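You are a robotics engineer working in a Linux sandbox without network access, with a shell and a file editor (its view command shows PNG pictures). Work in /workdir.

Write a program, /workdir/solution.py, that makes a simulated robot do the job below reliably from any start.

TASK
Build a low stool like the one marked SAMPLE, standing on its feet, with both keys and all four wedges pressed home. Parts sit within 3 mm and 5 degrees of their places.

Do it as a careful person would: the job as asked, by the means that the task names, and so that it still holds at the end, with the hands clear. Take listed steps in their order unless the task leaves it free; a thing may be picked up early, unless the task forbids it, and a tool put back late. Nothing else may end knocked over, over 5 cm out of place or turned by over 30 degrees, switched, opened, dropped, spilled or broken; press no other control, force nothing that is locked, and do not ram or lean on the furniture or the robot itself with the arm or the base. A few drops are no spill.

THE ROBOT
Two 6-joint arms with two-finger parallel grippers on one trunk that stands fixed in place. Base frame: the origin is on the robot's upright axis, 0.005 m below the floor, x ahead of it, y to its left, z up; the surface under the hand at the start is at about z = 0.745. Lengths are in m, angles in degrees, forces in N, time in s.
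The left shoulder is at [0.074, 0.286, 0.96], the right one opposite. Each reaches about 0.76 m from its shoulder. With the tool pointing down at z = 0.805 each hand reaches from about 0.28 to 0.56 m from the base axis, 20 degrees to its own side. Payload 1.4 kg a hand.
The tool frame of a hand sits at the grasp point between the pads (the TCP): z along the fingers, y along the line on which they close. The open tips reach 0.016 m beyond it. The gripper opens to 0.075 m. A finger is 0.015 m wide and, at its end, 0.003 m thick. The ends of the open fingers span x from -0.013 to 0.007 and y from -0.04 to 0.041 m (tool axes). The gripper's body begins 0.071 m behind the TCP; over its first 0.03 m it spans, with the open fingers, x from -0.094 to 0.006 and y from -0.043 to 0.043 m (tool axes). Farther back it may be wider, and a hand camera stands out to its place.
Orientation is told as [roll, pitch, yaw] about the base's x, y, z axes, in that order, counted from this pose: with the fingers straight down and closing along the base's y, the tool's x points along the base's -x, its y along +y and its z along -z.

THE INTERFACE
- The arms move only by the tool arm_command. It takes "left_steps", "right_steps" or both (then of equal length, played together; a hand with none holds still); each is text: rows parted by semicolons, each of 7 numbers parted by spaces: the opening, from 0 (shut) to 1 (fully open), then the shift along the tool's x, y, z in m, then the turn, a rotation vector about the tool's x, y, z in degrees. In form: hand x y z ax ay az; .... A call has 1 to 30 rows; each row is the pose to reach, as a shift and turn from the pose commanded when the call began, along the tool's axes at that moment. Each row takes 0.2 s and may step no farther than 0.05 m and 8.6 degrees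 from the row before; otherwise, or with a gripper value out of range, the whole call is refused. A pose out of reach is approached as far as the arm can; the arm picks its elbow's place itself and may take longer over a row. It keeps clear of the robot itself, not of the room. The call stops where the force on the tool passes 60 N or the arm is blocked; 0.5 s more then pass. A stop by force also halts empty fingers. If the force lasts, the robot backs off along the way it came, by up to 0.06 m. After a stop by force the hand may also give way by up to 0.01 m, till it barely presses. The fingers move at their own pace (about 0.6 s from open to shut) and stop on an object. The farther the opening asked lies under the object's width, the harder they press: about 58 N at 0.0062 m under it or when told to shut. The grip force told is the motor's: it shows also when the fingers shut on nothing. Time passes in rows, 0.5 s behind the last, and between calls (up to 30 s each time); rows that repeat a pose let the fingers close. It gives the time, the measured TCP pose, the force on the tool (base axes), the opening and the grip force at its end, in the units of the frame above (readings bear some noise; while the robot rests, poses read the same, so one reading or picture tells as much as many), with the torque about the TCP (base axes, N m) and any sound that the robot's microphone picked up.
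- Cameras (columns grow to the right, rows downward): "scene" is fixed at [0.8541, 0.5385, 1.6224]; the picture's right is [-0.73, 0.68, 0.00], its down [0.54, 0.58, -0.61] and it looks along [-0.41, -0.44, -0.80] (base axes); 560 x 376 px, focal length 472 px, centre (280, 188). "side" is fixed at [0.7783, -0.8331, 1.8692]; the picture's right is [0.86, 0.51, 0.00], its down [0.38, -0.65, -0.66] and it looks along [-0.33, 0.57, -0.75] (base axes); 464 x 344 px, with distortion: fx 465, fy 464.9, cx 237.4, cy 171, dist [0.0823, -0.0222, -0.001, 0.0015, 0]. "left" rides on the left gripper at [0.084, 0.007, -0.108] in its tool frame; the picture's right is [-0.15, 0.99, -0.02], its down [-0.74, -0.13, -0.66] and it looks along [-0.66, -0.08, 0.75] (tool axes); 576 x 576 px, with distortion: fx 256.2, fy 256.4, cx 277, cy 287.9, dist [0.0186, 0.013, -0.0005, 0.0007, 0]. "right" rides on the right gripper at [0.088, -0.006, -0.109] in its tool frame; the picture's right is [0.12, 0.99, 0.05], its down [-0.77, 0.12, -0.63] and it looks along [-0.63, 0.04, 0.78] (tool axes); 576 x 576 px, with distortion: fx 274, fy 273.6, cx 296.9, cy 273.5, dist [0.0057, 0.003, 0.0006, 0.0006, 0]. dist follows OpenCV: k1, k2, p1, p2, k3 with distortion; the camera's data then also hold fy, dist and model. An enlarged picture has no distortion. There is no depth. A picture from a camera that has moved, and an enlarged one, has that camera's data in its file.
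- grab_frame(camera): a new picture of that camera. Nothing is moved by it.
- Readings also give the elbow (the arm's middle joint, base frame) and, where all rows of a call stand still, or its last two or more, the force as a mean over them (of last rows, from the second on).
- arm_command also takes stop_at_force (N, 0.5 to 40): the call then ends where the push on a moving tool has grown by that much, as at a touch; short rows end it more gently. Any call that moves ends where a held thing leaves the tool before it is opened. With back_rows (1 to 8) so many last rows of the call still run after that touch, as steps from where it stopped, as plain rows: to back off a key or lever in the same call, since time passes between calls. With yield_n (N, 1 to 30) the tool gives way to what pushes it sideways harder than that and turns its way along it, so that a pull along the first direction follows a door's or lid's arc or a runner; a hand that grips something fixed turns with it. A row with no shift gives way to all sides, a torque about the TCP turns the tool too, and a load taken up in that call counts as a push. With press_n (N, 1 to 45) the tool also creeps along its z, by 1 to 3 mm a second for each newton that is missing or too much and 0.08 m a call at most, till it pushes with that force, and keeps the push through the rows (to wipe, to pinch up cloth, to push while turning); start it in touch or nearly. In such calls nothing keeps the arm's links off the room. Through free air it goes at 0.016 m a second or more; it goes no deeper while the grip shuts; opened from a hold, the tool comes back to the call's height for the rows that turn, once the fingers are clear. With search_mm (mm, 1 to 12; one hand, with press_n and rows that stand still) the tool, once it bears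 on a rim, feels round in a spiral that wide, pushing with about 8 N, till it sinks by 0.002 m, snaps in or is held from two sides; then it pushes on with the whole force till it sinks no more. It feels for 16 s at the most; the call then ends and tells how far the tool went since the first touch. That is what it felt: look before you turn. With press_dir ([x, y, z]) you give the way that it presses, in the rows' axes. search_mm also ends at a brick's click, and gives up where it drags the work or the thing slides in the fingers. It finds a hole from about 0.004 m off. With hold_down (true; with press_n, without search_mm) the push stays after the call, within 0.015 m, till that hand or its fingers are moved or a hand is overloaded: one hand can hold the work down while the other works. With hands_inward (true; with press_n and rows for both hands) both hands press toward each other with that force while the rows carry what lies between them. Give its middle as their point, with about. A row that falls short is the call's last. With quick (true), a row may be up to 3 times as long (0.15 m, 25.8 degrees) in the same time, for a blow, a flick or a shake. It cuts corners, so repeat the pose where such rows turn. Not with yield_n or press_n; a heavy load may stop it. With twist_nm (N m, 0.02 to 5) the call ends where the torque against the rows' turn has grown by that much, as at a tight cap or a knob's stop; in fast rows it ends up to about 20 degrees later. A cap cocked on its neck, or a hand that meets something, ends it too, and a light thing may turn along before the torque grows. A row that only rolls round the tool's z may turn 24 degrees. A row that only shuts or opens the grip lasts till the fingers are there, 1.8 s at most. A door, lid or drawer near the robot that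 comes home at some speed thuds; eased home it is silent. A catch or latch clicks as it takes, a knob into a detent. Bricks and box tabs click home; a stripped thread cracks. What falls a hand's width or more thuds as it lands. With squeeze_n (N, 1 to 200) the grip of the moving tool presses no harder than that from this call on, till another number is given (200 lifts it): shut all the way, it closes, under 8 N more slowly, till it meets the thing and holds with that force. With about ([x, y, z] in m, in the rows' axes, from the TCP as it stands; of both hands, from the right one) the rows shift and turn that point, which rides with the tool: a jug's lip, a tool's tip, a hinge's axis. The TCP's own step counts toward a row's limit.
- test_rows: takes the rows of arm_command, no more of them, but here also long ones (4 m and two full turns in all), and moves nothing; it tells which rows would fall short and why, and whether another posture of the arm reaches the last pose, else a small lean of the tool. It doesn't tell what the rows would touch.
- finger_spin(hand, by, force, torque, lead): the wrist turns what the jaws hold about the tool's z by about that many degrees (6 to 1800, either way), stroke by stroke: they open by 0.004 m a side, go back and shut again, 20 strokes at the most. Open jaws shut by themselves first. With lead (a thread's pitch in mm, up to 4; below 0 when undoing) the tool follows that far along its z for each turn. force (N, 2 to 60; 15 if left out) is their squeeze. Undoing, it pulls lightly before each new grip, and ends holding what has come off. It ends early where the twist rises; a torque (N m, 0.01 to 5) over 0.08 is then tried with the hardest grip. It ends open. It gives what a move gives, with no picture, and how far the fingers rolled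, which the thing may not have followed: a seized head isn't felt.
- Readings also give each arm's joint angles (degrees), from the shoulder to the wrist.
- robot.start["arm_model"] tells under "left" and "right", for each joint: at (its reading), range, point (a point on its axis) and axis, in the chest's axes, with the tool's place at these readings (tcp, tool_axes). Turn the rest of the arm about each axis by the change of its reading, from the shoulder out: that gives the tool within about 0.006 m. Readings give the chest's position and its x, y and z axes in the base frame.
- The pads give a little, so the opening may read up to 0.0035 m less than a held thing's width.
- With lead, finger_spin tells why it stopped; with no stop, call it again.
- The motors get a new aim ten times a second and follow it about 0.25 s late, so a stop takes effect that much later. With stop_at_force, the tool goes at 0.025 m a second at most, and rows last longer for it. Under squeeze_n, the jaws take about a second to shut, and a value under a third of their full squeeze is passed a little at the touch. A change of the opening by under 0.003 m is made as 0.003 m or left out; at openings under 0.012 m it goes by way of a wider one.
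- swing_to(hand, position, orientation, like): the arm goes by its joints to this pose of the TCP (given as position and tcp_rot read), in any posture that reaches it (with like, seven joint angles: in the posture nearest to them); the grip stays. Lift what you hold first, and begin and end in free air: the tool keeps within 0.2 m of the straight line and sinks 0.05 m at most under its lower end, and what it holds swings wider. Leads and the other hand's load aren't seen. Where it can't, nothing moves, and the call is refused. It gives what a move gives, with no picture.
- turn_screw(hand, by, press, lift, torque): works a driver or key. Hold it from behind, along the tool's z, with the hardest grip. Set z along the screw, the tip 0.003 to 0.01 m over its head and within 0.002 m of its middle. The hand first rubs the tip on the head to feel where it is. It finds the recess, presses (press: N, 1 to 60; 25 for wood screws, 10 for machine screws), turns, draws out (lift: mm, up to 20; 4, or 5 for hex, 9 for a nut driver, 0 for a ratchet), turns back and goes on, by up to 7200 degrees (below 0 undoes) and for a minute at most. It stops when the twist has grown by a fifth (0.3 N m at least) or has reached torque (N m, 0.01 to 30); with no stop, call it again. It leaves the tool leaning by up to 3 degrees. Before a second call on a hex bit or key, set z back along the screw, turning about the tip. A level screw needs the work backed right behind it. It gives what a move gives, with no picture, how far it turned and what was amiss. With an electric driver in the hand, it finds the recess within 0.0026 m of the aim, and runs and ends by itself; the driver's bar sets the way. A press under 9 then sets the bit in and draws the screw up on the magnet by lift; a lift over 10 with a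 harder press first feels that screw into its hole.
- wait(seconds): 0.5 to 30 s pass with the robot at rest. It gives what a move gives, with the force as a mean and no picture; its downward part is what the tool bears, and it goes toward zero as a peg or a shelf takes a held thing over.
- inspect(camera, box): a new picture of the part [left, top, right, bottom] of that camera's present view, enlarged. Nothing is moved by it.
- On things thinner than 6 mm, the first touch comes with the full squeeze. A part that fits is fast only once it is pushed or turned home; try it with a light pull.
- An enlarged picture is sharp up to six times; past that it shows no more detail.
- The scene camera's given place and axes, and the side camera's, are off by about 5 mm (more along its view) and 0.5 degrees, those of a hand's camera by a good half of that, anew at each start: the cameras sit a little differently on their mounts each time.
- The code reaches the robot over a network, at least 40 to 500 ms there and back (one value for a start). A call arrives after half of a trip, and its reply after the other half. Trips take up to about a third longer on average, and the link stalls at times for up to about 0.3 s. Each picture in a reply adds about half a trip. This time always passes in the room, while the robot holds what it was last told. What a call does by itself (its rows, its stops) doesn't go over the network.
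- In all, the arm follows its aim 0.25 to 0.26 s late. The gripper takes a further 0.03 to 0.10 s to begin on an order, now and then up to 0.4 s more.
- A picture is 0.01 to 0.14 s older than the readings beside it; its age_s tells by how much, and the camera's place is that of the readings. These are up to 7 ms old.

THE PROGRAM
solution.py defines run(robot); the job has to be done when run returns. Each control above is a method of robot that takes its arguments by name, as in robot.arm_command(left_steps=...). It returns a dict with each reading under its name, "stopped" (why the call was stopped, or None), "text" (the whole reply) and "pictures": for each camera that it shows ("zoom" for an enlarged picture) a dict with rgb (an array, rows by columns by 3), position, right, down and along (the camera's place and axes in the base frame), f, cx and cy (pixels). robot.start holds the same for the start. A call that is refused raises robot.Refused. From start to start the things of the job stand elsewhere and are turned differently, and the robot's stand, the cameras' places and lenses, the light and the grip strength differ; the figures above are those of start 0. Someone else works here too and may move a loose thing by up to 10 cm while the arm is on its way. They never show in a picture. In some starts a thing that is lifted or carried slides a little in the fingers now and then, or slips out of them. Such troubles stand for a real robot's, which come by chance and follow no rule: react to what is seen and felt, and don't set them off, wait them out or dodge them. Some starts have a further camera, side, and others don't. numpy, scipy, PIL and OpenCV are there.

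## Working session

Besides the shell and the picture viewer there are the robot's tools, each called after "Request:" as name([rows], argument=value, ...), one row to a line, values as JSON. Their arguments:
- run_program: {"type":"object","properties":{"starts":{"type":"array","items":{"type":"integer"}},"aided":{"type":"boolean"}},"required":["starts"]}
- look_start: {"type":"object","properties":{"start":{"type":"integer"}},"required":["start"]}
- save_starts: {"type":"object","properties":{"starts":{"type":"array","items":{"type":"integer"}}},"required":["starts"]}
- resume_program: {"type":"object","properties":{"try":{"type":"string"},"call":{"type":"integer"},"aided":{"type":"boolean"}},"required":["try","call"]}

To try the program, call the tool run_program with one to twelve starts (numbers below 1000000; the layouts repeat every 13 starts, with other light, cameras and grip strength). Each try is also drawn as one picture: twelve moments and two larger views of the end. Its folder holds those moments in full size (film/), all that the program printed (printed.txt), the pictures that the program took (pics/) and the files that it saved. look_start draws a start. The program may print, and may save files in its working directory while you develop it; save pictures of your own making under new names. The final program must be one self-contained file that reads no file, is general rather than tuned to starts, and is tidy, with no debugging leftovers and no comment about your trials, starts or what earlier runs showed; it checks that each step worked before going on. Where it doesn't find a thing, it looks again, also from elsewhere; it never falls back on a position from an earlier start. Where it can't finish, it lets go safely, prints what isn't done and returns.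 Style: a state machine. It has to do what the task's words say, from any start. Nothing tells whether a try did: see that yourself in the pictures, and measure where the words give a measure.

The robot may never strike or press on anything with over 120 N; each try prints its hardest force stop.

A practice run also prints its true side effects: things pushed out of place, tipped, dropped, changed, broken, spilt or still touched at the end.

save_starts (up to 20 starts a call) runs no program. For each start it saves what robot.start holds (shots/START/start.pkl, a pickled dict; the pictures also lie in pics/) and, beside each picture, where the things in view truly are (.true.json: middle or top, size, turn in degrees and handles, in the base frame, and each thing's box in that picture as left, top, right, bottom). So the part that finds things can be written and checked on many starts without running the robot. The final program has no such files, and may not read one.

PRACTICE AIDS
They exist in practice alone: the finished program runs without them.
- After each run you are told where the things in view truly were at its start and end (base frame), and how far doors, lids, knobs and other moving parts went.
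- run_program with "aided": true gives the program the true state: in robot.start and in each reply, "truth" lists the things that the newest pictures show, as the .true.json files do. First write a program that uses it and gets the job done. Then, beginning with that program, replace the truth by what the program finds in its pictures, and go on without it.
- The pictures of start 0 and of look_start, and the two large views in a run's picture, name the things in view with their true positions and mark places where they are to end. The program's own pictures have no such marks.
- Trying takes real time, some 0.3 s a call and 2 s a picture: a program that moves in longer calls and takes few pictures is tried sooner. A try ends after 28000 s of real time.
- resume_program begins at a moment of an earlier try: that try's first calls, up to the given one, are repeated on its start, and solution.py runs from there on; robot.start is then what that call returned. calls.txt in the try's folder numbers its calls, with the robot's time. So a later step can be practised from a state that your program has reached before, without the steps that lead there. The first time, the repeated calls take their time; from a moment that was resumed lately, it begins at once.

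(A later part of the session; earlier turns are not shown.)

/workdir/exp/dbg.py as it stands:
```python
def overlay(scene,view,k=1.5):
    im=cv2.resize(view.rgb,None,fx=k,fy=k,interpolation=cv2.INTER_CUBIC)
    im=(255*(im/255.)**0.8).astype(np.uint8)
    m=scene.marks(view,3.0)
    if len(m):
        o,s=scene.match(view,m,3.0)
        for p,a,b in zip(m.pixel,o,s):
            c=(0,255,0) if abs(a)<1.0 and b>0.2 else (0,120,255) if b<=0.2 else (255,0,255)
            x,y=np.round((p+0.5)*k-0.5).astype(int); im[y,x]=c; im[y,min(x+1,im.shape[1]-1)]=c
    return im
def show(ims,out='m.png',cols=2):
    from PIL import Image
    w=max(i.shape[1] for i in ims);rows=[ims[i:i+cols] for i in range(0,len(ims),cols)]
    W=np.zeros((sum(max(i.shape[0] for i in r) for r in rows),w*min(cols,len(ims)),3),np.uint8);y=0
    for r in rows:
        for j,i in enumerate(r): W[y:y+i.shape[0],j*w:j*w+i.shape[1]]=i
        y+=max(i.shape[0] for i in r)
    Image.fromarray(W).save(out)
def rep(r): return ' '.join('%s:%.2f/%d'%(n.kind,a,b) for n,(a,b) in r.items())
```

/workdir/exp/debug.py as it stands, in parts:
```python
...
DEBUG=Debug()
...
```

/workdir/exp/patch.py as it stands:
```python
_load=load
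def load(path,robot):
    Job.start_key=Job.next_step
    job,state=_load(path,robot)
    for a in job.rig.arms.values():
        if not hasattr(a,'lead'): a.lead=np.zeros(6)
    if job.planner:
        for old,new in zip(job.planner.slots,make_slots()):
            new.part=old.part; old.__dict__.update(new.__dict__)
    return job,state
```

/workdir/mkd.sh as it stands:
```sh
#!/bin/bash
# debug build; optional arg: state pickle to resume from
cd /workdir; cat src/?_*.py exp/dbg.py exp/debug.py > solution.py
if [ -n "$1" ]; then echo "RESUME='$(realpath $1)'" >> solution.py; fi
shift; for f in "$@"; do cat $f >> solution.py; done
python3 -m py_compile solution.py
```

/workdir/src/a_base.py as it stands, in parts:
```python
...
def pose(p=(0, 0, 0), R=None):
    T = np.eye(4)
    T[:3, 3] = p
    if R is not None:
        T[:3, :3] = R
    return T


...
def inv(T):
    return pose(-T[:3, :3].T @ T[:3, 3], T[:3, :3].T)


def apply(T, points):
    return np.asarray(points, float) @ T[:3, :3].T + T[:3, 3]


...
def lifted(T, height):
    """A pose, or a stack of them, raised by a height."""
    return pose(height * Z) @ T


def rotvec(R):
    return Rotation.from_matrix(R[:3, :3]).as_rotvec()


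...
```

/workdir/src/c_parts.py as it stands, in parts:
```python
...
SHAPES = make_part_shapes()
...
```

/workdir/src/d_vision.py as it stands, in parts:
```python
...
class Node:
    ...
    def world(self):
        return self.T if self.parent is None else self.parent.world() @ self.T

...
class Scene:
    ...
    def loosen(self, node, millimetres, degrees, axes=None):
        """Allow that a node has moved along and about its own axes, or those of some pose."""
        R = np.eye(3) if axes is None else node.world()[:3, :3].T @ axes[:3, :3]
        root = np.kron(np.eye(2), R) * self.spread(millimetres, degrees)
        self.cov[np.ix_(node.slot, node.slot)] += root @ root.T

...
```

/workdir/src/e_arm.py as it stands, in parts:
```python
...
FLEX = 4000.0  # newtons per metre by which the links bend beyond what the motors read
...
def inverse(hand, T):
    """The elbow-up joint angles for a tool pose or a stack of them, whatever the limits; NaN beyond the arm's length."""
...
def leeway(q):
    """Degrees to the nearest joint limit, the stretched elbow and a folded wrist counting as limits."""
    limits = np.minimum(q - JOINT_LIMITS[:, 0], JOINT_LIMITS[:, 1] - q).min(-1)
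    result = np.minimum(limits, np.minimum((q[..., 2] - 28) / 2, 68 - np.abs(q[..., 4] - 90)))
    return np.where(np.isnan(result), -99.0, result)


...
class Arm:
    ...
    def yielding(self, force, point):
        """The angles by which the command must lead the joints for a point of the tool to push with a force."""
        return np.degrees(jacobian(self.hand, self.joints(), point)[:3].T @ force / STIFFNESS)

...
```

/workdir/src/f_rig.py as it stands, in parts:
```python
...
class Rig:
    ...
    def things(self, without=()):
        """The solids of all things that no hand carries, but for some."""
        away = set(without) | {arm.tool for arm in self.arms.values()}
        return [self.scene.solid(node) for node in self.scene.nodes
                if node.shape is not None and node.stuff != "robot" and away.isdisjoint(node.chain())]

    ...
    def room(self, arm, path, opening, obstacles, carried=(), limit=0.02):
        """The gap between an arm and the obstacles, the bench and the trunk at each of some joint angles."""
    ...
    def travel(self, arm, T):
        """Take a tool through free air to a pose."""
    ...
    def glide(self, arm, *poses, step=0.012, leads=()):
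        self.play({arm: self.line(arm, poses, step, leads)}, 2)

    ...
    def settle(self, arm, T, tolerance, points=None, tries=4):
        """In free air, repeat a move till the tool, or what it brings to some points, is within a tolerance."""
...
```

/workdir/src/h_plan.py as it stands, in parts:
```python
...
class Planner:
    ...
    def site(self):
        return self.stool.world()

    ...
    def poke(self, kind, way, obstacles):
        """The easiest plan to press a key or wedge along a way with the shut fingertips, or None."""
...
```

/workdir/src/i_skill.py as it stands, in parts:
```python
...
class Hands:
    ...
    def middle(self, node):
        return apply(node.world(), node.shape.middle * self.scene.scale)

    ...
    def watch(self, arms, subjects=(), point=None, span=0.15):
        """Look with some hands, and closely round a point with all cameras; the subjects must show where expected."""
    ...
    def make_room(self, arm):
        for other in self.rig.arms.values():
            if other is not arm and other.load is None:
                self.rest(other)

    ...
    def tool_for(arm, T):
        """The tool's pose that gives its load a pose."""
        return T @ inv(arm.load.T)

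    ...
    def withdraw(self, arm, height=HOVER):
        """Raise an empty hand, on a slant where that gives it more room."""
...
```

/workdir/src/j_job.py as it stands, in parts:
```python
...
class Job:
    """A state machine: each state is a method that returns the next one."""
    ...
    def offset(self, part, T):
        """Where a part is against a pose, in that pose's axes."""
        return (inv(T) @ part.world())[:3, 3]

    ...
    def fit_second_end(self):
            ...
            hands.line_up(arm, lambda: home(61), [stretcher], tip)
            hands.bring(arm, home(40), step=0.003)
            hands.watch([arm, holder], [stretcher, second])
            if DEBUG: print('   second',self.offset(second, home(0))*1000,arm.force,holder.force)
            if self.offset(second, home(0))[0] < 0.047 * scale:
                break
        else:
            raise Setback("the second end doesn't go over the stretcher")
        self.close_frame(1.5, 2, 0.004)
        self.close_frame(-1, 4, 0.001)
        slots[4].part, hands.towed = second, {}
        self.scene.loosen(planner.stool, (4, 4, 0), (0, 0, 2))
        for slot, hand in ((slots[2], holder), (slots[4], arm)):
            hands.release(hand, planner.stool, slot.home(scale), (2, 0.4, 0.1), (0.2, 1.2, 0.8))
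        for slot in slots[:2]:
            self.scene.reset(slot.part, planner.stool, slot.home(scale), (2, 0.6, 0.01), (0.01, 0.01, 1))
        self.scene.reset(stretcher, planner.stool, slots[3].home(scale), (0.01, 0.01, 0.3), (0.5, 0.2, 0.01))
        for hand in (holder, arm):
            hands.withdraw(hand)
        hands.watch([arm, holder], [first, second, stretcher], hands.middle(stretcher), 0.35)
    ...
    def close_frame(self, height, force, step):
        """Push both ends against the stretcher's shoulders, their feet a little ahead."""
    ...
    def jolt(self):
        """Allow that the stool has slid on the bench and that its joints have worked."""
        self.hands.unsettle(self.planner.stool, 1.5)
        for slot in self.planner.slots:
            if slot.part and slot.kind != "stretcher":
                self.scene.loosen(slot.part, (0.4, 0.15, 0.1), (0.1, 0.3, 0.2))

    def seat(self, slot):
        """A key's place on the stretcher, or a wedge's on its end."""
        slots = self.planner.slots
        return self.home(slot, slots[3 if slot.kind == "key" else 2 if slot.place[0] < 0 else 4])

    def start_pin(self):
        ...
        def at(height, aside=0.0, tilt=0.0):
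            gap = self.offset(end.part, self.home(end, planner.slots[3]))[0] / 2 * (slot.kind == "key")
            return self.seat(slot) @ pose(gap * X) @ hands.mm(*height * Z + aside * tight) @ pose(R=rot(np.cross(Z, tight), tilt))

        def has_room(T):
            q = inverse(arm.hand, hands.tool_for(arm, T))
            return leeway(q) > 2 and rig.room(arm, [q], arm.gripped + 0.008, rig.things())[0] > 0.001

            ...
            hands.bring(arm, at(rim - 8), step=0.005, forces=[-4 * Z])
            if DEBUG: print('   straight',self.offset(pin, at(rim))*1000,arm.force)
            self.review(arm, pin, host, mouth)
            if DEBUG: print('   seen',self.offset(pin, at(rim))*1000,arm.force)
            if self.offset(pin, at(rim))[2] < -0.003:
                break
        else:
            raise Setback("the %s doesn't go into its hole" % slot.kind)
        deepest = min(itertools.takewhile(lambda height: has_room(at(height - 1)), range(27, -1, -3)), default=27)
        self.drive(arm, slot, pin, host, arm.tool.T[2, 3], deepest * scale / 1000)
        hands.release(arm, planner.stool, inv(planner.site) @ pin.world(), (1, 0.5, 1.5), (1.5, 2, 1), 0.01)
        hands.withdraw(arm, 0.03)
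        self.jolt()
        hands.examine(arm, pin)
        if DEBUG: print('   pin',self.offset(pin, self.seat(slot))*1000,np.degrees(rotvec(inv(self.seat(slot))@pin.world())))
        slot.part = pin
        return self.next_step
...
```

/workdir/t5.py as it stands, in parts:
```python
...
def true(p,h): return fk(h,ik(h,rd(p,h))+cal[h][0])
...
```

```bash
cd /workdir && cat > ed.py <<'EOF'
def sub(path, old, new, count=1):
    path='/workdir/src/'+path if '/' not in path else path
    s=open(path).read(); assert old in s, (path, old[:80]); open(path,'w').write(s.replace(old,new,count))
def cut(path, start, stop, new):
    """replace from start up to (not including) stop"""
    path='/workdir/src/'+path if '/' not in path else path
    s=open(path).read(); a=s.index(start); b=s.index(stop,a) if stop else len(s)
    open(path,'w').write(s[:a]+new+s[b:])
EOF
python3 - <<'EOF'
from ed import *
sub('j_job.py','''        self.close_frame(1.5, 2, 0.004)
        self.close_frame(-1, 4, 0.001)
''','''        self.close_frame(1.5, 2, 0.004)
        self.close_frame(0, 4, 0.001)
        self.close_frame(-1, 0, 0.001)
''')
sub('j_job.py','''        def has_room(T):
            q = inverse(arm.hand, hands.tool_for(arm, T))
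            return leeway(q) > 2 and rig.room(arm, [q], arm.gripped + 0.008, rig.things())[0] > 0.001''','''        def has_room(T, slack=0.0):
            q = inverse(arm.hand, hands.tool_for(arm, T))
            return leeway(q) > 2 and rig.room(arm, [q], arm.gripped + slack, rig.things())[0] > 0.001''')
sub('j_job.py','has_room(at(height - 1))','has_room(at(height - 1), 0.008)')
EOF
./mkd.sh runs/023_start1/state_150.pkl exp/patch.py
```

```text
(no output)
```

Request:
resume_program(try="023_start1", call=150, aided=true)

```text
start 1: the program ran to its end; ended at 837 s after 499 calls; force stops 0; side effects: none; picture: runs/032_start1/film.png
truly, at the start (base frame, m): stool stretcher middle [0.504, -0.264, 0.759], turned -7.0 degrees; stool end middle [0.541, -0.368, 0.812], turned -95.0 degrees; stool foot middle [0.591, -0.017, 0.75], turned 129.0 degrees; seat board middle [0.538, 0.144, 0.747], turned 3.0 degrees; tusk key middle [0.407, -0.385, 0.772], turned -95.0 degrees; stool end middle [0.534, -0.443, 0.812], turned -95.0 degrees; stool foot middle [0.631, 0.421, 0.75], turned 98.0 degrees; seat board middle [0.588, 0.245, 0.747], turned 165.0 degrees; tusk key middle [0.402, -0.441, 0.772], turned -95.0 degrees; tenon wedge middle [0.36, -0.336, 0.763], turned -95.0 degrees; tenon wedge middle [0.356, -0.381, 0.763], turned -95.0 degrees; tenon wedge middle [0.351, -0.426, 0.763], turned -95.0 degrees; tenon wedge middle [0.347, -0.471, 0.763], turned -95.0 degrees
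truly, at the end (base frame, m): stool stretcher middle [0.417, -0.138, 0.811], turned 91.0 degrees; stool end middle [0.416, -0.049, 0.814], turned -89.0 degrees; stool foot middle [0.415, -0.048, 0.75], turned 91.0 degrees; seat board middle [0.385, -0.139, 0.873], turned -89.0 degrees; tusk key middle [0.415, -0.033, 0.822], turned 91.0 degrees; stool end middle [0.418, -0.228, 0.814], turned -89.0 degrees; stool foot middle [0.418, -0.228, 0.75], turned 91.0 degrees; seat board middle [0.449, -0.138, 0.873], turned 91.0 degrees; tusk key middle [0.418, -0.244, 0.824], turned -89.0 degrees; tenon wedge middle [0.384, -0.049, 0.886], turned -89.0 degrees; tenon wedge middle [0.448, -0.048, 0.886], turned -89.0 degrees; tenon wedge middle [0.385, -0.228, 0.886], turned -90.0 degrees; tenon wedge middle [0.45, -0.227, 0.886], turned -89.0 degrees
 [ 447.2 -228.8  869. ] -90
  look 119 [589] R wedge 0.93/13 e[-6.9  1.1  0.7] z8.0 t0   low: 
  look 120 [591] R wedge 0.86/17 e[-7.   1.1  0.7] z8.0 t0   low: 
  look 121 [598] RLRs wedge 0.79/98 e[-7.   0.9  0.7] z53.0 t1   low: 
  look 122 [602] RRs wedge 0.99/54 e[-3.3 -1.4  0.6] z157.0 t1 | end 0.84/118 e[-2.9 -1.   0.4] z6.0 t0   low: 
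  look 123 [606] RRs wedge 0.90/51 e[-2.8 -1.8  0.3] z148.0 t12 | end 0.85/139 e[-2.9 -1.   0.5] z6.0 t0   low: 
   lined up 11 [-2.4 -0.9  5.6] [4.8 0.9 0.5]
   slid [ 1.4 -0.7 -7.7] [-0.2  1.9  2.8]
   straight [  0.9  -0.7 -10.9] [-4.7 -1.2 -0.7]
  look 124 [612] Rs end 0.71/81 e[-2.6 -1.5  0.5] z6.0 t0 | wedge 0.80/5 e[-2.9 -1.5 -0. ] z132.0 t0   low: 
   seen [  0.1  -0.3 -12.1] [4.8 0.9 3.1]
   proud 1.0
      press left 3.6 force [ 3.4  0.8 10.6] side [-0.3 -0.4]
      press left 4.0 force [ 1.5 -0.7 18.2] side [-0.6 -0.3]
  look 125 [618] Rs end 0.75/82 e[-2.6 -1.7  0.7] z6.0 t0 | wedge 0.79/6 e[-2.9 -1.7  0.1] z132.0 t1   low: 
   proud 0.9
      press left 1.0 force [2.7 0.6 7.3] side [-0.3 -0.3]
      press left 1.7 force [ 2.4 -0.6 11.9] side [-0.6 -0.7]
      press left 1.4 force [-1.  -0.8 14.9] side [-1.1 -0. ]
   MOVED end in stool 0.76->0.84/87 [-0.4  0.1 -0.3] [ 0.  -0.  -0.2]
  look 126 [625] Rs end 0.84/82 e[-2.5 -1.3  0.6] z6.0 t0 | wedge 0.78/8 e[-2.9 -1.6  0.1] z132.0 t2   low: 
   proud 1.0
      press left 1.8 force [ 1.5 -0.3  8.2] side [-0.4 -0. ]
      press left 1.1 force [-3.6 -0.8  9.2] side [-0.8  0.1]
      press left 1.9 force [-1.6 -0.6 12.8] side [-0.8 -0.3]
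      press left 1.8 force [-1.9 -0.8 16.3] side [-0.5 -0.5]
      press left 2.1 force [-1.6 -1.2 21.4] side [-1.3  0.1]
      press left 0.9 force [-2.2 -0.7 25.7] side [-2.8 -0.9]
  look 127 [635] Rs end 0.85/81 e[-2.4 -1.3  0.6] z6.0 t0 | wedge 0.82/10 e[-3.1 -1.5  0.2] z132.0 t3   low: 
   proud 1.2
      press left 4.5 force [ 2.5 -0.1 12.7] side [-0.5 -0.4]
      press left 5.0 force [ 0.8 -1.  21.8] side [-0.6 -0.2]
      press left 1.6 force [-2.7 -0.7 26.1] side [-2.5 -0.8]
   >> [639] heard: snap
      press left -1.2 force [-3.8 -1.3 32.3] side [-2.8 -1. ]
  look 128 [643] Rs end 0.82/81 e[-3.4 -1.5  0.7] z6.0 t0 | wedge 0.79/11 e[-2.  -1.5 -0.4] z130.0 t2   low: 
   proud -0.5
  look 129 [648] RRs wedge 0.99/41 e[-3.  -1.9  0.1] z131.0 t0   low: 
   pin [-0.1  1.1  0.1] [ 1.9  0.3 -0.1]
STATE next_step call 648 real 1290 cpu 104 scale 0.940 floor 739.1
STATE finish call 648 real 1290 cpu 104 scale 0.940 floor 739.1
```

```bash
cd /workdir && grep -v "^  look" runs/032_start1/printed.txt | cut -c1-150 | sed -n 8,260p
```

```text
STATE next_step call 191 real 110 cpu 12 scale 0.940 floor 739.4
STATE start_pin call 191 real 110 cpu 12 scale 0.940 floor 739.4
 PLAN key right at [ 0.   0.  51.7] close y tilt 8 to [414.3 -32.  817.5] -91
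   MOVED stretcher in stool 0.81->0.95/160 [-0.  -0.5 -0.9] [-0.5  0.6 -0.1]
   lined up -11 [-0.6  2.6  4.6] [-0.5 -0.7  0.1]
   slid [ 0.2 -1.2 -3.3] [0.1 0.6 6.4]
   straight [-2.8 -2.4 -8.1] [-4.1 -2.9  2.1]
   seen [ -1.7  -0.  -10.7] [4.2 3.9 3.6]
   proud 1.0
   pin [-0.9 -0.1 21. ] [-0.6  2.1 -0. ]
STATE next_step call 234 real 195 cpu 21 scale 0.941 floor 739.7
STATE drive_pin call 234 real 195 cpu 21 scale 0.941 floor 739.7
 PLAN key right at [-4.6  0.  66.9] close y tilt 8 to [414.4 -30.1 794.3] -90
   proud 21.0
      press left 18.2 force [1.7 1.2 4.2] side [-1. -0.]
      press left 10.5 force [-1.6 -1.1  4.3] side [-1.2  0.1]
      press left 3.0 force [0.7 1.1 4.6] side [-1.2  0.5]
      press left -0.6 force [-0.4  0.1  5.2] side [-0.9  0.1]
   proud 0.4
   proud -2.0
   pin [-1.3 -0.4 -1.7] [-0.6  1.4  0.2]
STATE next_step call 263 real 244 cpu 27 scale 0.941 floor 739.6
STATE start_pin call 263 real 244 cpu 27 scale 0.941 floor 739.6
 PLAN key right at [ 0.   0.  51.8] close y tilt 0 to [ 412.7 -241.8  817.4] -90
   lined up 11 [-0.9 -2.8  4.3] [-4.3  0.1 -0.5]
   slid [-0.4  1.9 -4.6] [-0.1 -1.9  8.2]
   straight [ 0.7  1.1 -9.1] [ 3.6 -0.4  2.3]
   seen [-0.2  0.3 -7.9] [-1.  -0.1 -0.3]
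   proud 23.6
      press left 19.3 force [-0.3 -0.4  4.7] side [-0.4  0.7]
      press left 13.6 force [-0.3  0.2  5. ] side [-0.8  0. ]
      press left 7.3 force [-0.3 -0.3  5. ] side [-1.1  0.3]
      press left -0.2 force [2.1 0.  5.6] side [-1.2  0.1]
   proud -0.3
   pin [ 0.2 -0.  -0.2] [ 0.2 -0.   0. ]
STATE next_step call 313 real 354 cpu 38 scale 0.941 floor 739.2
STATE lay_board call 313 real 354 cpu 38 scale 0.941 floor 739.2
 PLAN board left at [ 0.   0.  10.5] close y tilt 32 to [ 382.6 -137.1  865.3] -90
   board [-0.5 -0.3  7.8] 8.400199864754303 [ 1.9 -1.7  0.3]
   board [ 1.9 -0.1  0.2] 0.5404175391040695 [-0.4  1.4  0.9]
   board [-0.   0.3  0.1] 0.13041555107089256 [-5.2  5.5 -1.6]
STATE next_step call 343 real 416 cpu 43 scale 0.940 floor 739.2
STATE lay_board call 343 real 416 cpu 43 scale 0.940 floor 739.2
 PLAN board left at [-23.5   0.   10.6] close y tilt 40 to [ 446.7 -138.3  865.1] -90
   MOVED board in left tool 0.26->0.97/142 [-0.8 -0.  -2.5] [-0.1  2.8 -0.1]
   board [-0.3  0.3 11.4] 11.509515562407387 [-0.3 -0.1  0.7]
   board [ 0.9 -0.1  1.2] 1.5655817627451027 [0.4 0.7 0.9]
   board [ 0.2  0.3 -0. ] 0.01269970393912112 [-3.9  2.6 -1.4]
STATE next_step call 370 real 467 cpu 48 scale 0.940 floor 739.1
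STATE start_pin call 370 real 467 cpu 48 scale 0.940 floor 739.1
 PLAN wedge right at [ 0.   0.  26.3] close x tilt 8 to [382.9 -50.2 868.8] -90
   lined up 11 [-2.  -0.4  4. ] [-1.6 -1.3 -0.4]
   slid [ 0.7 -1.1 -5.8] [-0.   0.9  2.6]
   straight [ 0.2 -0.3 -8.8] [-4.  -3.2 -0.9]
   seen [  0.2  -0.1 -11.5] [-1.2 -1.1 -0.5]
   proud 1.6
      press left 3.6 force [-0.7 -0.6  5.2] side [-0.2  0.3]
      press left 4.9 force [-0.9 -0.7 14.2] side [-0.3 -0.2]
   proud 1.5
   proud 1.3
      press left 3.4 force [-1.7 -1.4  7.5] side [-0.5 -0. ]
      press left 5.0 force [ 0.9  0.5 16.7] side [-0.3 -0.8]
      press left 5.2 force [-1.1 -1.9 25.2] side [-1.2 -0.5]
   proud 1.2
   proud 3.1
      press left 7.4 force [ 2.7  1.4 11.3] side [-0.6  0. ]
      press left 7.8 force [-0.9 -0.3 21. ] side [-0.8 -0.7]
      press left 4.0 force [ 0.4 -0.6 28.2] side [-2.7 -2.8]
   >> [431] heard: snap
      press left 2.0 force [-2.4 -3.1 34.5] side [-3.  -2.8]
      press left 3.8 force [-0.1 -1.1 47.5] side [-3.  -2.5]
   pin [-0.1  0.   0.2] [ 0.1  0.2 -0. ]
STATE next_step call 443 real 676 cpu 63 scale 0.940 floor 739.0
STATE start_pin call 443 real 676 cpu 63 scale 0.940 floor 739.0
 PLAN wedge right at [ 0.   0.  26.3] close x tilt 16 to [447.2 -50.4 868.9] -90
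   lined up 11 [-3.1  0.3  4.6] [4.3 2.2 0.8]
   slid [-0.2  0.6 -7.9] [-1.7  0.7  1.8]
   straight [ -0.5  -0.2 -10.3] [-4.2 -3.4 -1.1]
   seen [  0.3  -0.1 -11.8] [4.1 3.3 3.7]
   proud 1.4
      press left 2.1 force [-2.9 -2.   3.6] side [ 0.1 -1. ]
      press left 3.6 force [2.  1.4 9.4] side [-0.3  0. ]
      press left 4.0 force [ 0.2  0.2 15.2] side [-0.4 -0.2]
   proud 1.4
      press left 0.9 force [-5.6 -3.5  2.1] side [ 0.1 -0.5]
      press left 0.8 force [-4.7 -3.3  2.1] side [-0.4  0.1]
      press left 1.1 force [2.6 2.8 6.2] side [-0.6 -0.1]
      press left 1.3 force [-3.5 -2.2  6. ] side [-0.  -0.2]
      press left 1.3 force [3.  2.2 5.2] side [-0.3  0.3]
      press left 1.5 force [-1.8 -0.8  5.3] side [-0.5  0.5]
      press left 1.3 force [-6.7 -2.5  4.6] side [-0.2  0.5]
      press left 1.5 force [1.9 2.5 4.5] side [-0.3  0.4]
      press left 1.5 force [1.1 1.4 4.4] side [0.  0.3]
      press left 1.6 force [3.3 3.1 4.4] side [0.  0.3]
      press left 2.2 force [1.  0.6 7.6] side [ 0.2 -0.4]
      press left 1.5 force [-3.7 -2.2  7.5] side [-0.3  0.1]
      press left 1.6 force [-4.9 -3.7  7.3] side [-0.4  0.5]
      press left 3.2 force [ 0.7  2.5 12.5] side [-0.2  0.2]
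      press left 3.0 force [-0.3  0.4 16.6] side [-0.6  0.3]
   proud 1.4
      press left 0.6 force [-5.5 -3.  -0. ] side [ 0.3 -0. ]
      press left 1.2 force [3.5 2.8 3.6] side [-0.1  0.5]
      press left 0.6 force [-4.8 -2.8  1.2] side [-0.4  0.4]
      press left 1.0 force [-6.2 -2.6  2. ] side [-0.3  0.6]
      press left 1.2 force [-4.8 -1.9  2.9] side [-0.2  0.4]
      press left 2.5 force [0.8 0.9 8. ] side [-0.3  0.8]
      press left 2.9 force [-0.5  0.5 13.6] side [-0.  -0.3]
      press left 3.4 force [-1.  -0.2 20.9] side [-0.8  0.1]
   proud 2.1
      press left 2.3 force [1.6 1.  5.2] side [-0.1  0. ]
      press left 2.3 force [ 2.4  2.1 10.2] side [-0.4 -0.5]
      press left 3.5 force [-2.9 -1.6 18.3] side [-0.3 -1.2]
      press left 0.6 force [-2.8 -1.9 26.5] side [-2.2 -1.7]
   >> [517] heard: snap
      press left -2.3 force [-0.9 -0.2 35.6] side [-3.5 -2.4]
   proud 0.1
   pin [-0.   0.   0.2] [ 0.1  0.2 -0.4]
STATE next_step call 528 real 919 cpu 77 scale 0.940 floor 739.1
STATE start_pin call 528 real 919 cpu 77 scale 0.940 floor 739.1
 PLAN wedge right at [ 0.   0.  26.3] close x tilt 8 to [ 382.7 -228.8  868.9] -90
   lined up 11 [-1.4  0.2  5.7] [4.2 0.7 0.4]
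   slid [ 1.9  0.1 -6.5] [-0.8  2.1  2.8]
   straight [  1.9  -0.1 -10.1] [-3.7 -1.1 -0.9]
   seen [ 1.2  0.2 -9.5] [-1.8 -0.5 -0.3]
   proud 3.7
      press left 4.7 force [ 2.8  0.2 10.2] side [-0.6  0.4]
   proud 1.1
   proud 2.4
      press left 6.2 force [ 1.4  0.6 12. ] side [-0.5 -0.2]
      press left 7.5 force [-1.1 -0.1 25.7] side [-1.3 -1.1]
   proud 1.0
   proud 1.4
      press left 4.4 force [-3.8 -0.6  7.5] side [-0.5  0. ]
      press left 6.4 force [ 0.8  1.2 20.9] side [-1.7  0. ]
      press left 2.6 force [-1.5 -0.1 27.4] side [-3.7 -0.2]
   >> [576] heard: snap
      press left 2.9 force [ 0.2 -0.2 39.3] side [-4.4 -0.3]
      press left 3.9 force [-1.2 -0.7 50.8] side [-4.7 -0.8]
   pin [-0.  -0.2  0.2] [-0.3  0.1 -0.6]
STATE next_step call 587 real 1100 cpu 91 scale 0.940 floor 739.1
STATE start_pin call 587 real 1100 cpu 91 scale 0.940 floor 739.1
 PLAN wedge right at [ 0.   0.  26.3] close x tilt 8 to [ 447.2 -228.8  869. ] -90
   lined up 11 [-2.4 -0.9  5.6] [4.8 0.9 0.5]
   slid [ 1.4 -0.7 -7.7] [-0.2  1.9  2.8]
   straight [  0.9  -0.7 -10.9] [-4.7 -1.2 -0.7]
   seen [  0.1  -0.3 -12.1] [4.8 0.9 3.1]
   proud 1.0
      press left 3.6 force [ 3.4  0.8 10.6] side [-0.3 -0.4]
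      press left 4.0 force [ 1.5 -0.7 18.2] side [-0.6 -0.3]
   proud 0.9
      press left 1.0 force [2.7 0.6 7.3] side [-0.3 -0.3]
      press left 1.7 force [ 2.4 -0.6 11.9] side [-0.6 -0.7]
      press left 1.4 force [-1.  -0.8 14.9] side [-1.1 -0. ]
   MOVED end in stool 0.76->0.84/87 [-0.4  0.1 -0.3] [ 0.  -0.  -0.2]
   proud 1.0
      press left 1.8 force [ 1.5 -0.3  8.2] side [-0.4 -0. ]
      press left 1.1 force [-3.6 -0.8  9.2] side [-0.8  0.1]
      press left 1.9 force [-1.6 -0.6 12.8] side [-0.8 -0.3]
      press left 1.8 force [-1.9 -0.8 16.3] side [-0.5 -0.5]
      press left 2.1 force [-1.6 -1.2 21.4] side [-1.3  0.1]
      press left 0.9 force [-2.2 -0.7 25.7] side [-2.8 -0.9]
   proud 1.2
      press left 4.5 force [ 2.5 -0.1 12.7] side [-0.5 -0.4]
      press left 5.0 force [ 0.8 -1.  21.8] side [-0.6 -0.2]
      press left 1.6 force [-2.7 -0.7 26.1] side [-2.5 -0.8]
   >> [639] heard: snap
      press left -1.2 force [-3.8 -1.3 32.3] side [-2.8 -1. ]
   proud -0.5
   pin [-0.1  1.1  0.1] [ 1.9  0.3 -0.1]
STATE next_step call 648 real 1290 cpu 104 scale 0.940 floor 739.1
STATE finish call 648 real 1290 cpu 104 scale 0.940 floor 739.1
```

View /workdir/runs/032_start1/film.png

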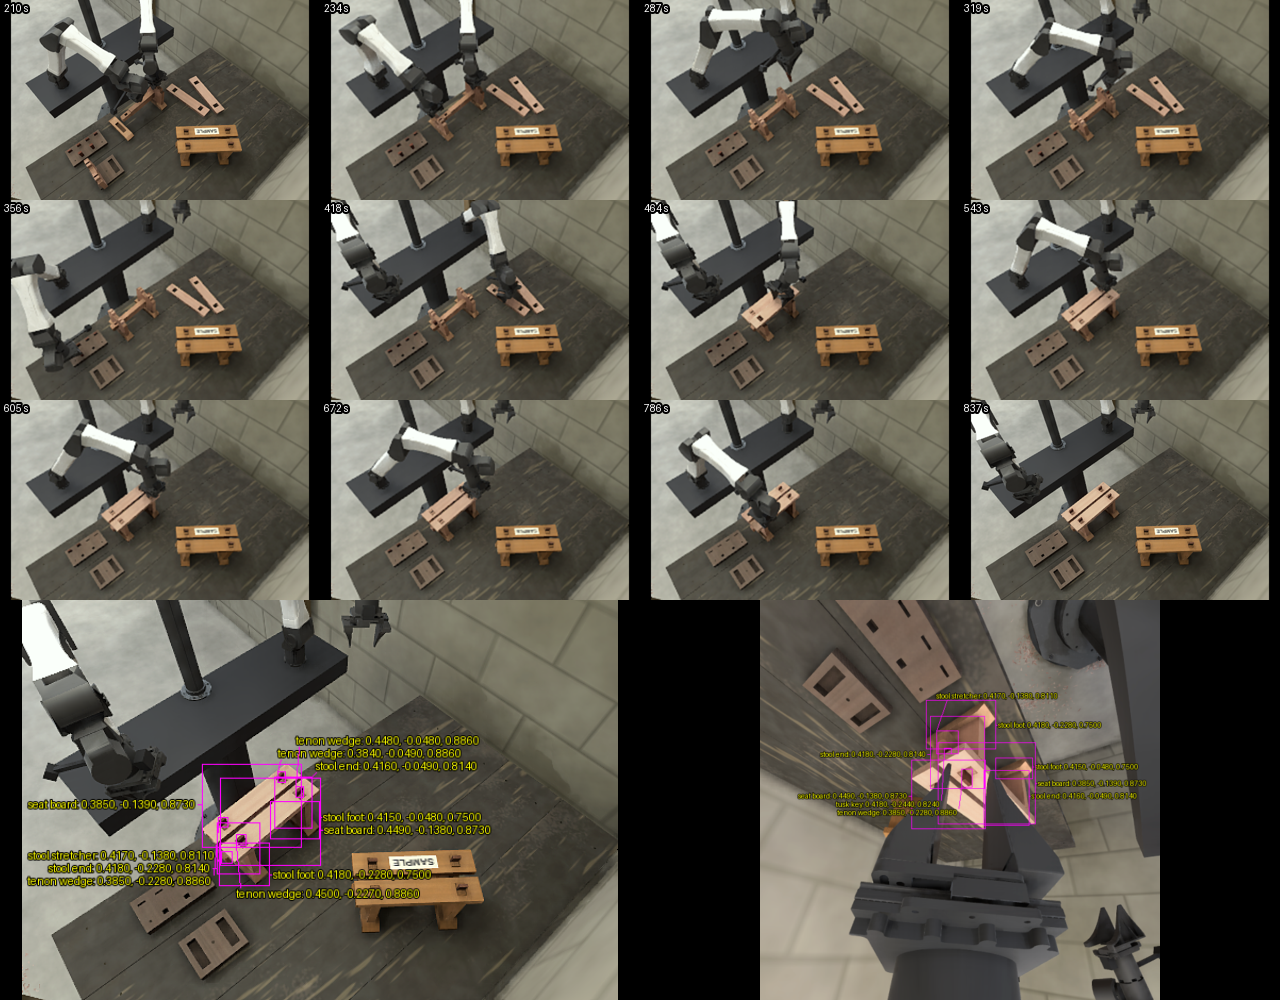

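```bash
cd /workdir && grep -l -i "heard" runs/*/printed.txt; grep -i heard runs/*/calls.txt | head; cat runs/028_start1/printed.txt | cut -c1-200 | tail -30; tail -5 runs/032_start1/calls.txt | cut -c1-300; ls runs/032_start1/pics | tail -5; python3 -c "
import json,glob
f=sorted(glob.glob('shots/1/pics/*.true.json'))[0]; print(f); print(json.dumps(json.load(open(f)))[:2500])"
```

```text
runs/032_start1/printed.txt
STATE drive_key call 230 real 59 cpu 3 scale 0.940 floor 740.2
  look 58 [232] R key 1.00/22 e[-0.2  0.2  1.6] z76.0 t3   low: 
F 7 got [ 2.7  1.4 10.3] sunk 27.5
  look 59 [249] RLRcs key 0.94/55 e[-0.4 -0.8  2.2] z53.0 t4   low: 
   key [-109.9   -0.1   56.9] [ 0.3 -3.4  0.2] end [0.2 0.1 0. ]
    {'centre': [0.418, -0.029, 0.821], 'yaw': -91.0, 'tilt': 4, 'foot_top_z': [0.791, 0.852]}
F 12 got [ 1.5  0.7 15.2] sunk 10.6
  look 60 [267] RLRcs key 0.96/48 e[0.2 0.  1.8] z49.0 t4   low: 
   key [-109.7   -0.2   53.3] [-0.9 -3.2  0.1] end [0.2 0.1 0. ]
    {'centre': [0.418, -0.03, 0.818], 'yaw': -91.0, 'tilt': 4, 'foot_top_z': [0.787, 0.849]}
F 18 got [ 0.   0.2 20.2] sunk 7.4
  look 61 [284] RLRcs key 0.98/50 e[ 0.1 -0.1  1.9] z49.0 t4   low: 
   key [-109.4   -0.8   52.4] [-1.6 -3.4  0. ] end [0.2 0.  0. ]
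    {'centre': [0.418, -0.03, 0.817], 'yaw': -91.0, 'tilt': 4, 'foot_top_z': [0.787, 0.848]}
F 24 got [-2.4  0.6 24.1] sunk 12.3
  look 62 [300] RLRcs key 0.98/52 e[-0.9 -0.3  1.9] z47.0 t4   low: 
   key [-109.4   -1.    50.2] [-1.8 -3.3 -0.3] end [ 0.1 -0.1  0.1]
    {'centre': [0.419, -0.03, 0.815], 'yaw': -91.0, 'tilt': 4, 'foot_top_z': [0.785, 0.846]}
F 32 got [-4.3  0.1 36.9] sunk 19.2
  look 63 [318] RLRs key 0.97/49 e[-0.8 -0.3  1.2] z45.0 t3   low: 
   key [-109.8   -1.1   48.4] [-1.7 -2.7  0.4] end [ 0.2 -0.2  0.1]
    {'centre': [0.419, -0.03, 0.814], 'yaw': -91.0, 'tilt': 3, 'foot_top_z': [0.783, 0.844]}
F 42 got [-1.4  2.6 43.5] sunk 17.9
  look 64 [333] RLRs key 0.96/48 e[-0.6 -0.5  1.3] z44.0 t3   low: 
   key [-109.5   -1.1   47.4] [-1.7 -2.9  0.1] end [ 0.2 -0.3  0.1]
    {'centre': [0.419, -0.03, 0.813], 'yaw': -91.0, 'tilt': 3, 'foot_top_z': [0.782, 0.843]}
645 832.4 s arm_command
646 832.5 s grab_frame
647 832.6 s inspect
648 832.7 s inspect
649 837.0 s arm_command
701_right.png
702_zoom.json
702_zoom.png
703_zoom.json
703_zoom.png
shots/1/pics/000_left.true.json
{"time_s": 0.0, "things": [{"name": "stool stretcher", "centre": [0.504, -0.264, 0.759], "size": [0.266, 0.023, 0.041], "yaw": -7.0, "tilt": 0, "foot_top_z": [0.738, 0.78], "box": [93, 274, 164, 360]}, {"name": "stool end", "centre": [0.541, -0.368, 0.812], "size": [0.019, 0.119, 0.14], "yaw": -95.0, "tilt": 0, "foot_top_z": [0.742, 0.882], "box": [33, 333, 124, 428]}, {"name": "stool foot", "centre": [0.591, -0.017, 0.75], "size": [0.04, 0.155, 0.023], "yaw": 129.0, "tilt": 0, "foot_top_z": [0.738, 0.761], "box": [243, 316, 307, 358]}, {"name": "seat board", "centre": [0.538, 0.144, 0.747], "size": [0.264, 0.053, 0.017], "yaw": 3.0, "tilt": 0, "foot_top_z": [0.738, 0.755], "box": [335, 252,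 372, 355]}, {"name": "tusk key", "centre": [0.407, -0.385, 0.772], "size": [0.017, 0.009, 0.06], "yaw": -95.0, "tilt": 0, "foot_top_z": [0.742, 0.802], "box": [5, 304, 42, 330]}, {"name": "stool end", "centre": [0.534, -0.443, 0.812], "size": [0.019, 0.119, 0.14], "yaw": -95.0, "tilt": 0, "foot_top_z": [0.742, 0.882], "box": [-24, 336, 66, 434]}, {"name": "stool foot", "centre": [0.631, 0.421, 0.75], "size": [0.04, 0.155, 0.023], "yaw": 98.0, "tilt": 0, "foot_top_z": [0.738, 0.761], "box": [463, 296, 514, 351]}, {"name": "seat board", "centre": [0.588, 0.245, 0.747], "size": [0.264, 0.053, 0.017], "yaw": 165.0, "tilt": 0, "foot_top_z": [0.738, 0.755], "box": [396, 267, 456, 320]}, {"name": "tusk key", "centre": [0.402, -0.441, 0.772], "size": [0.017, 0.009, 0.06], "yaw": -95.0, "tilt": 0, "foot_top_z": [0.742, 0.802], "box": [-19, 306, 4, 330]}, {"name": "tenon wedge", "centre": [0.36, -0.336, 0.763], "size": [0.018, 0.007, 0.034], "yaw": -95.0, "tilt": 0, "foot_top_z": [0.746, 0.78], "box": [21, 278, 48, 292]}, {"name": "tenon wedge", "centre": [0.356, -0.381, 0.763], "size": [0.018, 0.007, 0.034], "yaw": -95.0, "tilt": 0, "foot_top_z": [0.746, 0.78], "box": [-16, 280, 14, 294]}, {"name": "tenon wedge", "centre": [0.351, -0.426, 0.763], "size": [0.018, 0.007, 0.034], "yaw": -95.0, "tilt": 0, "foot_top_z": [0.746, 0.78]}, {"name": "tenon wedge", "centre": [0.347, -0.471, 0.763], "size": [0.018, 0.007, 0.034], "yaw": -95.0, "tilt": 0, "foot_top_z": [0.746, 0.78]}]}
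```

```bash
cd /workdir && cat > exp/x.py <<'EOF'
def lb(self):
    rig, hands, planner = self.rig, self.hands, self.planner
    for idx,F in ((6,40),(5,25)):
        slot=planner.slots[idx]; pin=slot.part; host=planner.slots[3].part
        length = SHAPES[slot.kind].high[2] * self.scene.scale
        def under_head(height):
            return pose(apply(pin.world(), length * Z) + (height - length) * Z, planner.site[:3, :3])
        plan = planner.poke(slot.kind, np.array([under_head(h) for h in (0.015, 0, -0.004)]), rig.things([pin]))
        DEBUG.plan(pin,plan); arm=plan.arm; hands.make_room(arm); arm.grip=0
        rig.travel(arm, under_head(0.015) @ plan.grasp)
        hands.watch([arm], [pin])
        rig.glide(arm, under_head(0.003) @ plan.grasp)
        rig.settle(arm, under_head(0.003) @ plan.grasp, 0.0012)
        for f in (F,F+10):
            T=under_head(0) @ plan.grasp; lead=arm.yielding(-f*Z,T[:3,3])
            rig.glide(arm,T,lifted(T,-f/FLEX),step=0.05,leads=[0*lead,lead]); print('force',arm.force)
            rig.glide(arm,lifted(T,0.004),step=0.05)
            self.scene.loosen(pin, (0.7, 0.2, 3), (0.5, 2, 0.5)); self.jolt()
            hands.watch([arm],[host,pin],hands.middle(pin))
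            print('   pin',self.offset(pin, self.seat(slot))*1000,np.degrees(rotvec(inv(self.seat(slot))@pin.world())))
        hands.withdraw(arm,0.04)
Job.lay_board=lb
EOF
./mkd.sh runs/032_start1/state_313.pkl exp/x.py
```

```text
(no output)
```

Request:
resume_program(try="032_start1", call=313, aided=true)

```text
start 1: the program ran to its end; ended at 442 s after 40 calls; force stops 0; side effects: none; picture: runs/033_start1/film.png
truly, at the start (base frame, m): stool stretcher middle [0.504, -0.264, 0.759], turned -7.0 degrees; stool end middle [0.541, -0.368, 0.812], turned -95.0 degrees; stool foot middle [0.591, -0.017, 0.75], turned 129.0 degrees; seat board middle [0.538, 0.144, 0.747], turned 3.0 degrees; tusk key middle [0.407, -0.385, 0.772], turned -95.0 degrees; stool end middle [0.534, -0.443, 0.812], turned -95.0 degrees; stool foot middle [0.631, 0.421, 0.75], turned 98.0 degrees; seat board middle [0.588, 0.245, 0.747], turned 165.0 degrees; tusk key middle [0.402, -0.441, 0.772], turned -95.0 degrees; tenon wedge middle [0.36, -0.336, 0.763], turned -95.0 degrees; tenon wedge middle [0.356, -0.381, 0.763], turned -95.0 degrees; tenon wedge middle [0.351, -0.426, 0.763], turned -95.0 degrees; tenon wedge middle [0.347, -0.471, 0.763], turned -95.0 degrees
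truly, at the end (base frame, m): stool stretcher middle [0.417, -0.137, 0.811], turned 91.0 degrees; stool end middle [0.415, -0.048, 0.814], turned -89.0 degrees; stool foot middle [0.415, -0.048, 0.75], turned 91.0 degrees; seat board middle [0.538, 0.144, 0.747], turned 3.0 degrees; tusk key middle [0.415, -0.032, 0.814], turned 91.0 degrees; stool end middle [0.418, -0.226, 0.814], turned -89.0 degrees; stool foot middle [0.418, -0.226, 0.75], turned 91.0 degrees; seat board middle [0.588, 0.245, 0.747], turned 165.0 degrees; tusk key middle [0.418, -0.242, 0.813], turned -89.0 degrees; tenon wedge middle [0.36, -0.336, 0.763], turned -95.0 degrees; tenon wedge middle [0.356, -0.381, 0.763], turned -95.0 degrees; tenon wedge middle [0.351, -0.426, 0.763], turned -95.0 degrees; tenon wedge middle [0.347, -0.471, 0.763], turned -95.0 degrees; sample stool middle [0.775, -0.018, 0.82], turned -133.0 degrees
STATE lb call 313 real 271 cpu 4 scale 0.941 floor 739.2
 PLAN key right at [ 0.   0.  66.2] close y tilt 0 to [ 414.  -244.6  790.5] -90
  look 70 [315] R key 0.68/3 e[-3.8  0.3 -0.3] z56.0 t4   low: 
force [ 0.7 -4.3 38.3]
  look 71 [325] RLRcs stretcher 0.90/314 e[-2.2  0.   1.2] z53.0 t0 | key 1.00/7 e[-3.6  0.5  1.7] z51.0 t3   low: key:0.39/7
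   pin [-0.  -0.1 -3.2] [ 0.3 -0.9  0.3]
force [ 0.9 -3.7 44.9]
  look 72 [332] RLRcs stretcher 0.92/286 e[-2.3  0.3  1.2] z53.0 t0 | key 0.66/7 e[-3.9  0.7  9.7] z44.0 t3   low: 
   pin [-0.  -0.2 -3.2] [ 0.6 -0.9  0.5]
 PLAN key right at [-4.6  0.  66.9] close y tilt 8 to [414.8 -30.2 789.1] -90
  look 73 [336] R key 1.00/3 e[-0.4 -0.1  1.2] z54.0 t3   low: 
force [-1.6 -0.  26.1]
  look 74 [345] RLRcs stretcher 0.83/263 e[-2.2  0.1  1.1] z53.0 t0 | key 0.79/20 e[-0.3  0.7  0.3] z52.0 t3   low: 
   pin [-1.4 -0.5 -3.6] [-0.7  1.4  0.1]
force [ 0.2  1.1 30.1]
   MOVED key in stool 0.12->0.74/14 [ 1.2  2.3 -1.6] [-2.7  1.9  0.7]
  look 75 [352] RLRcs stretcher 0.91/235 e[-2.3  0.1  1.1] z53.0 t0 | key 0.74/9 e[ 3.5 -1.5  5.7] z46.0 t3   low: 
   pin [-0.2  1.8 -5.2] [-3.3  3.3  0.8]
```

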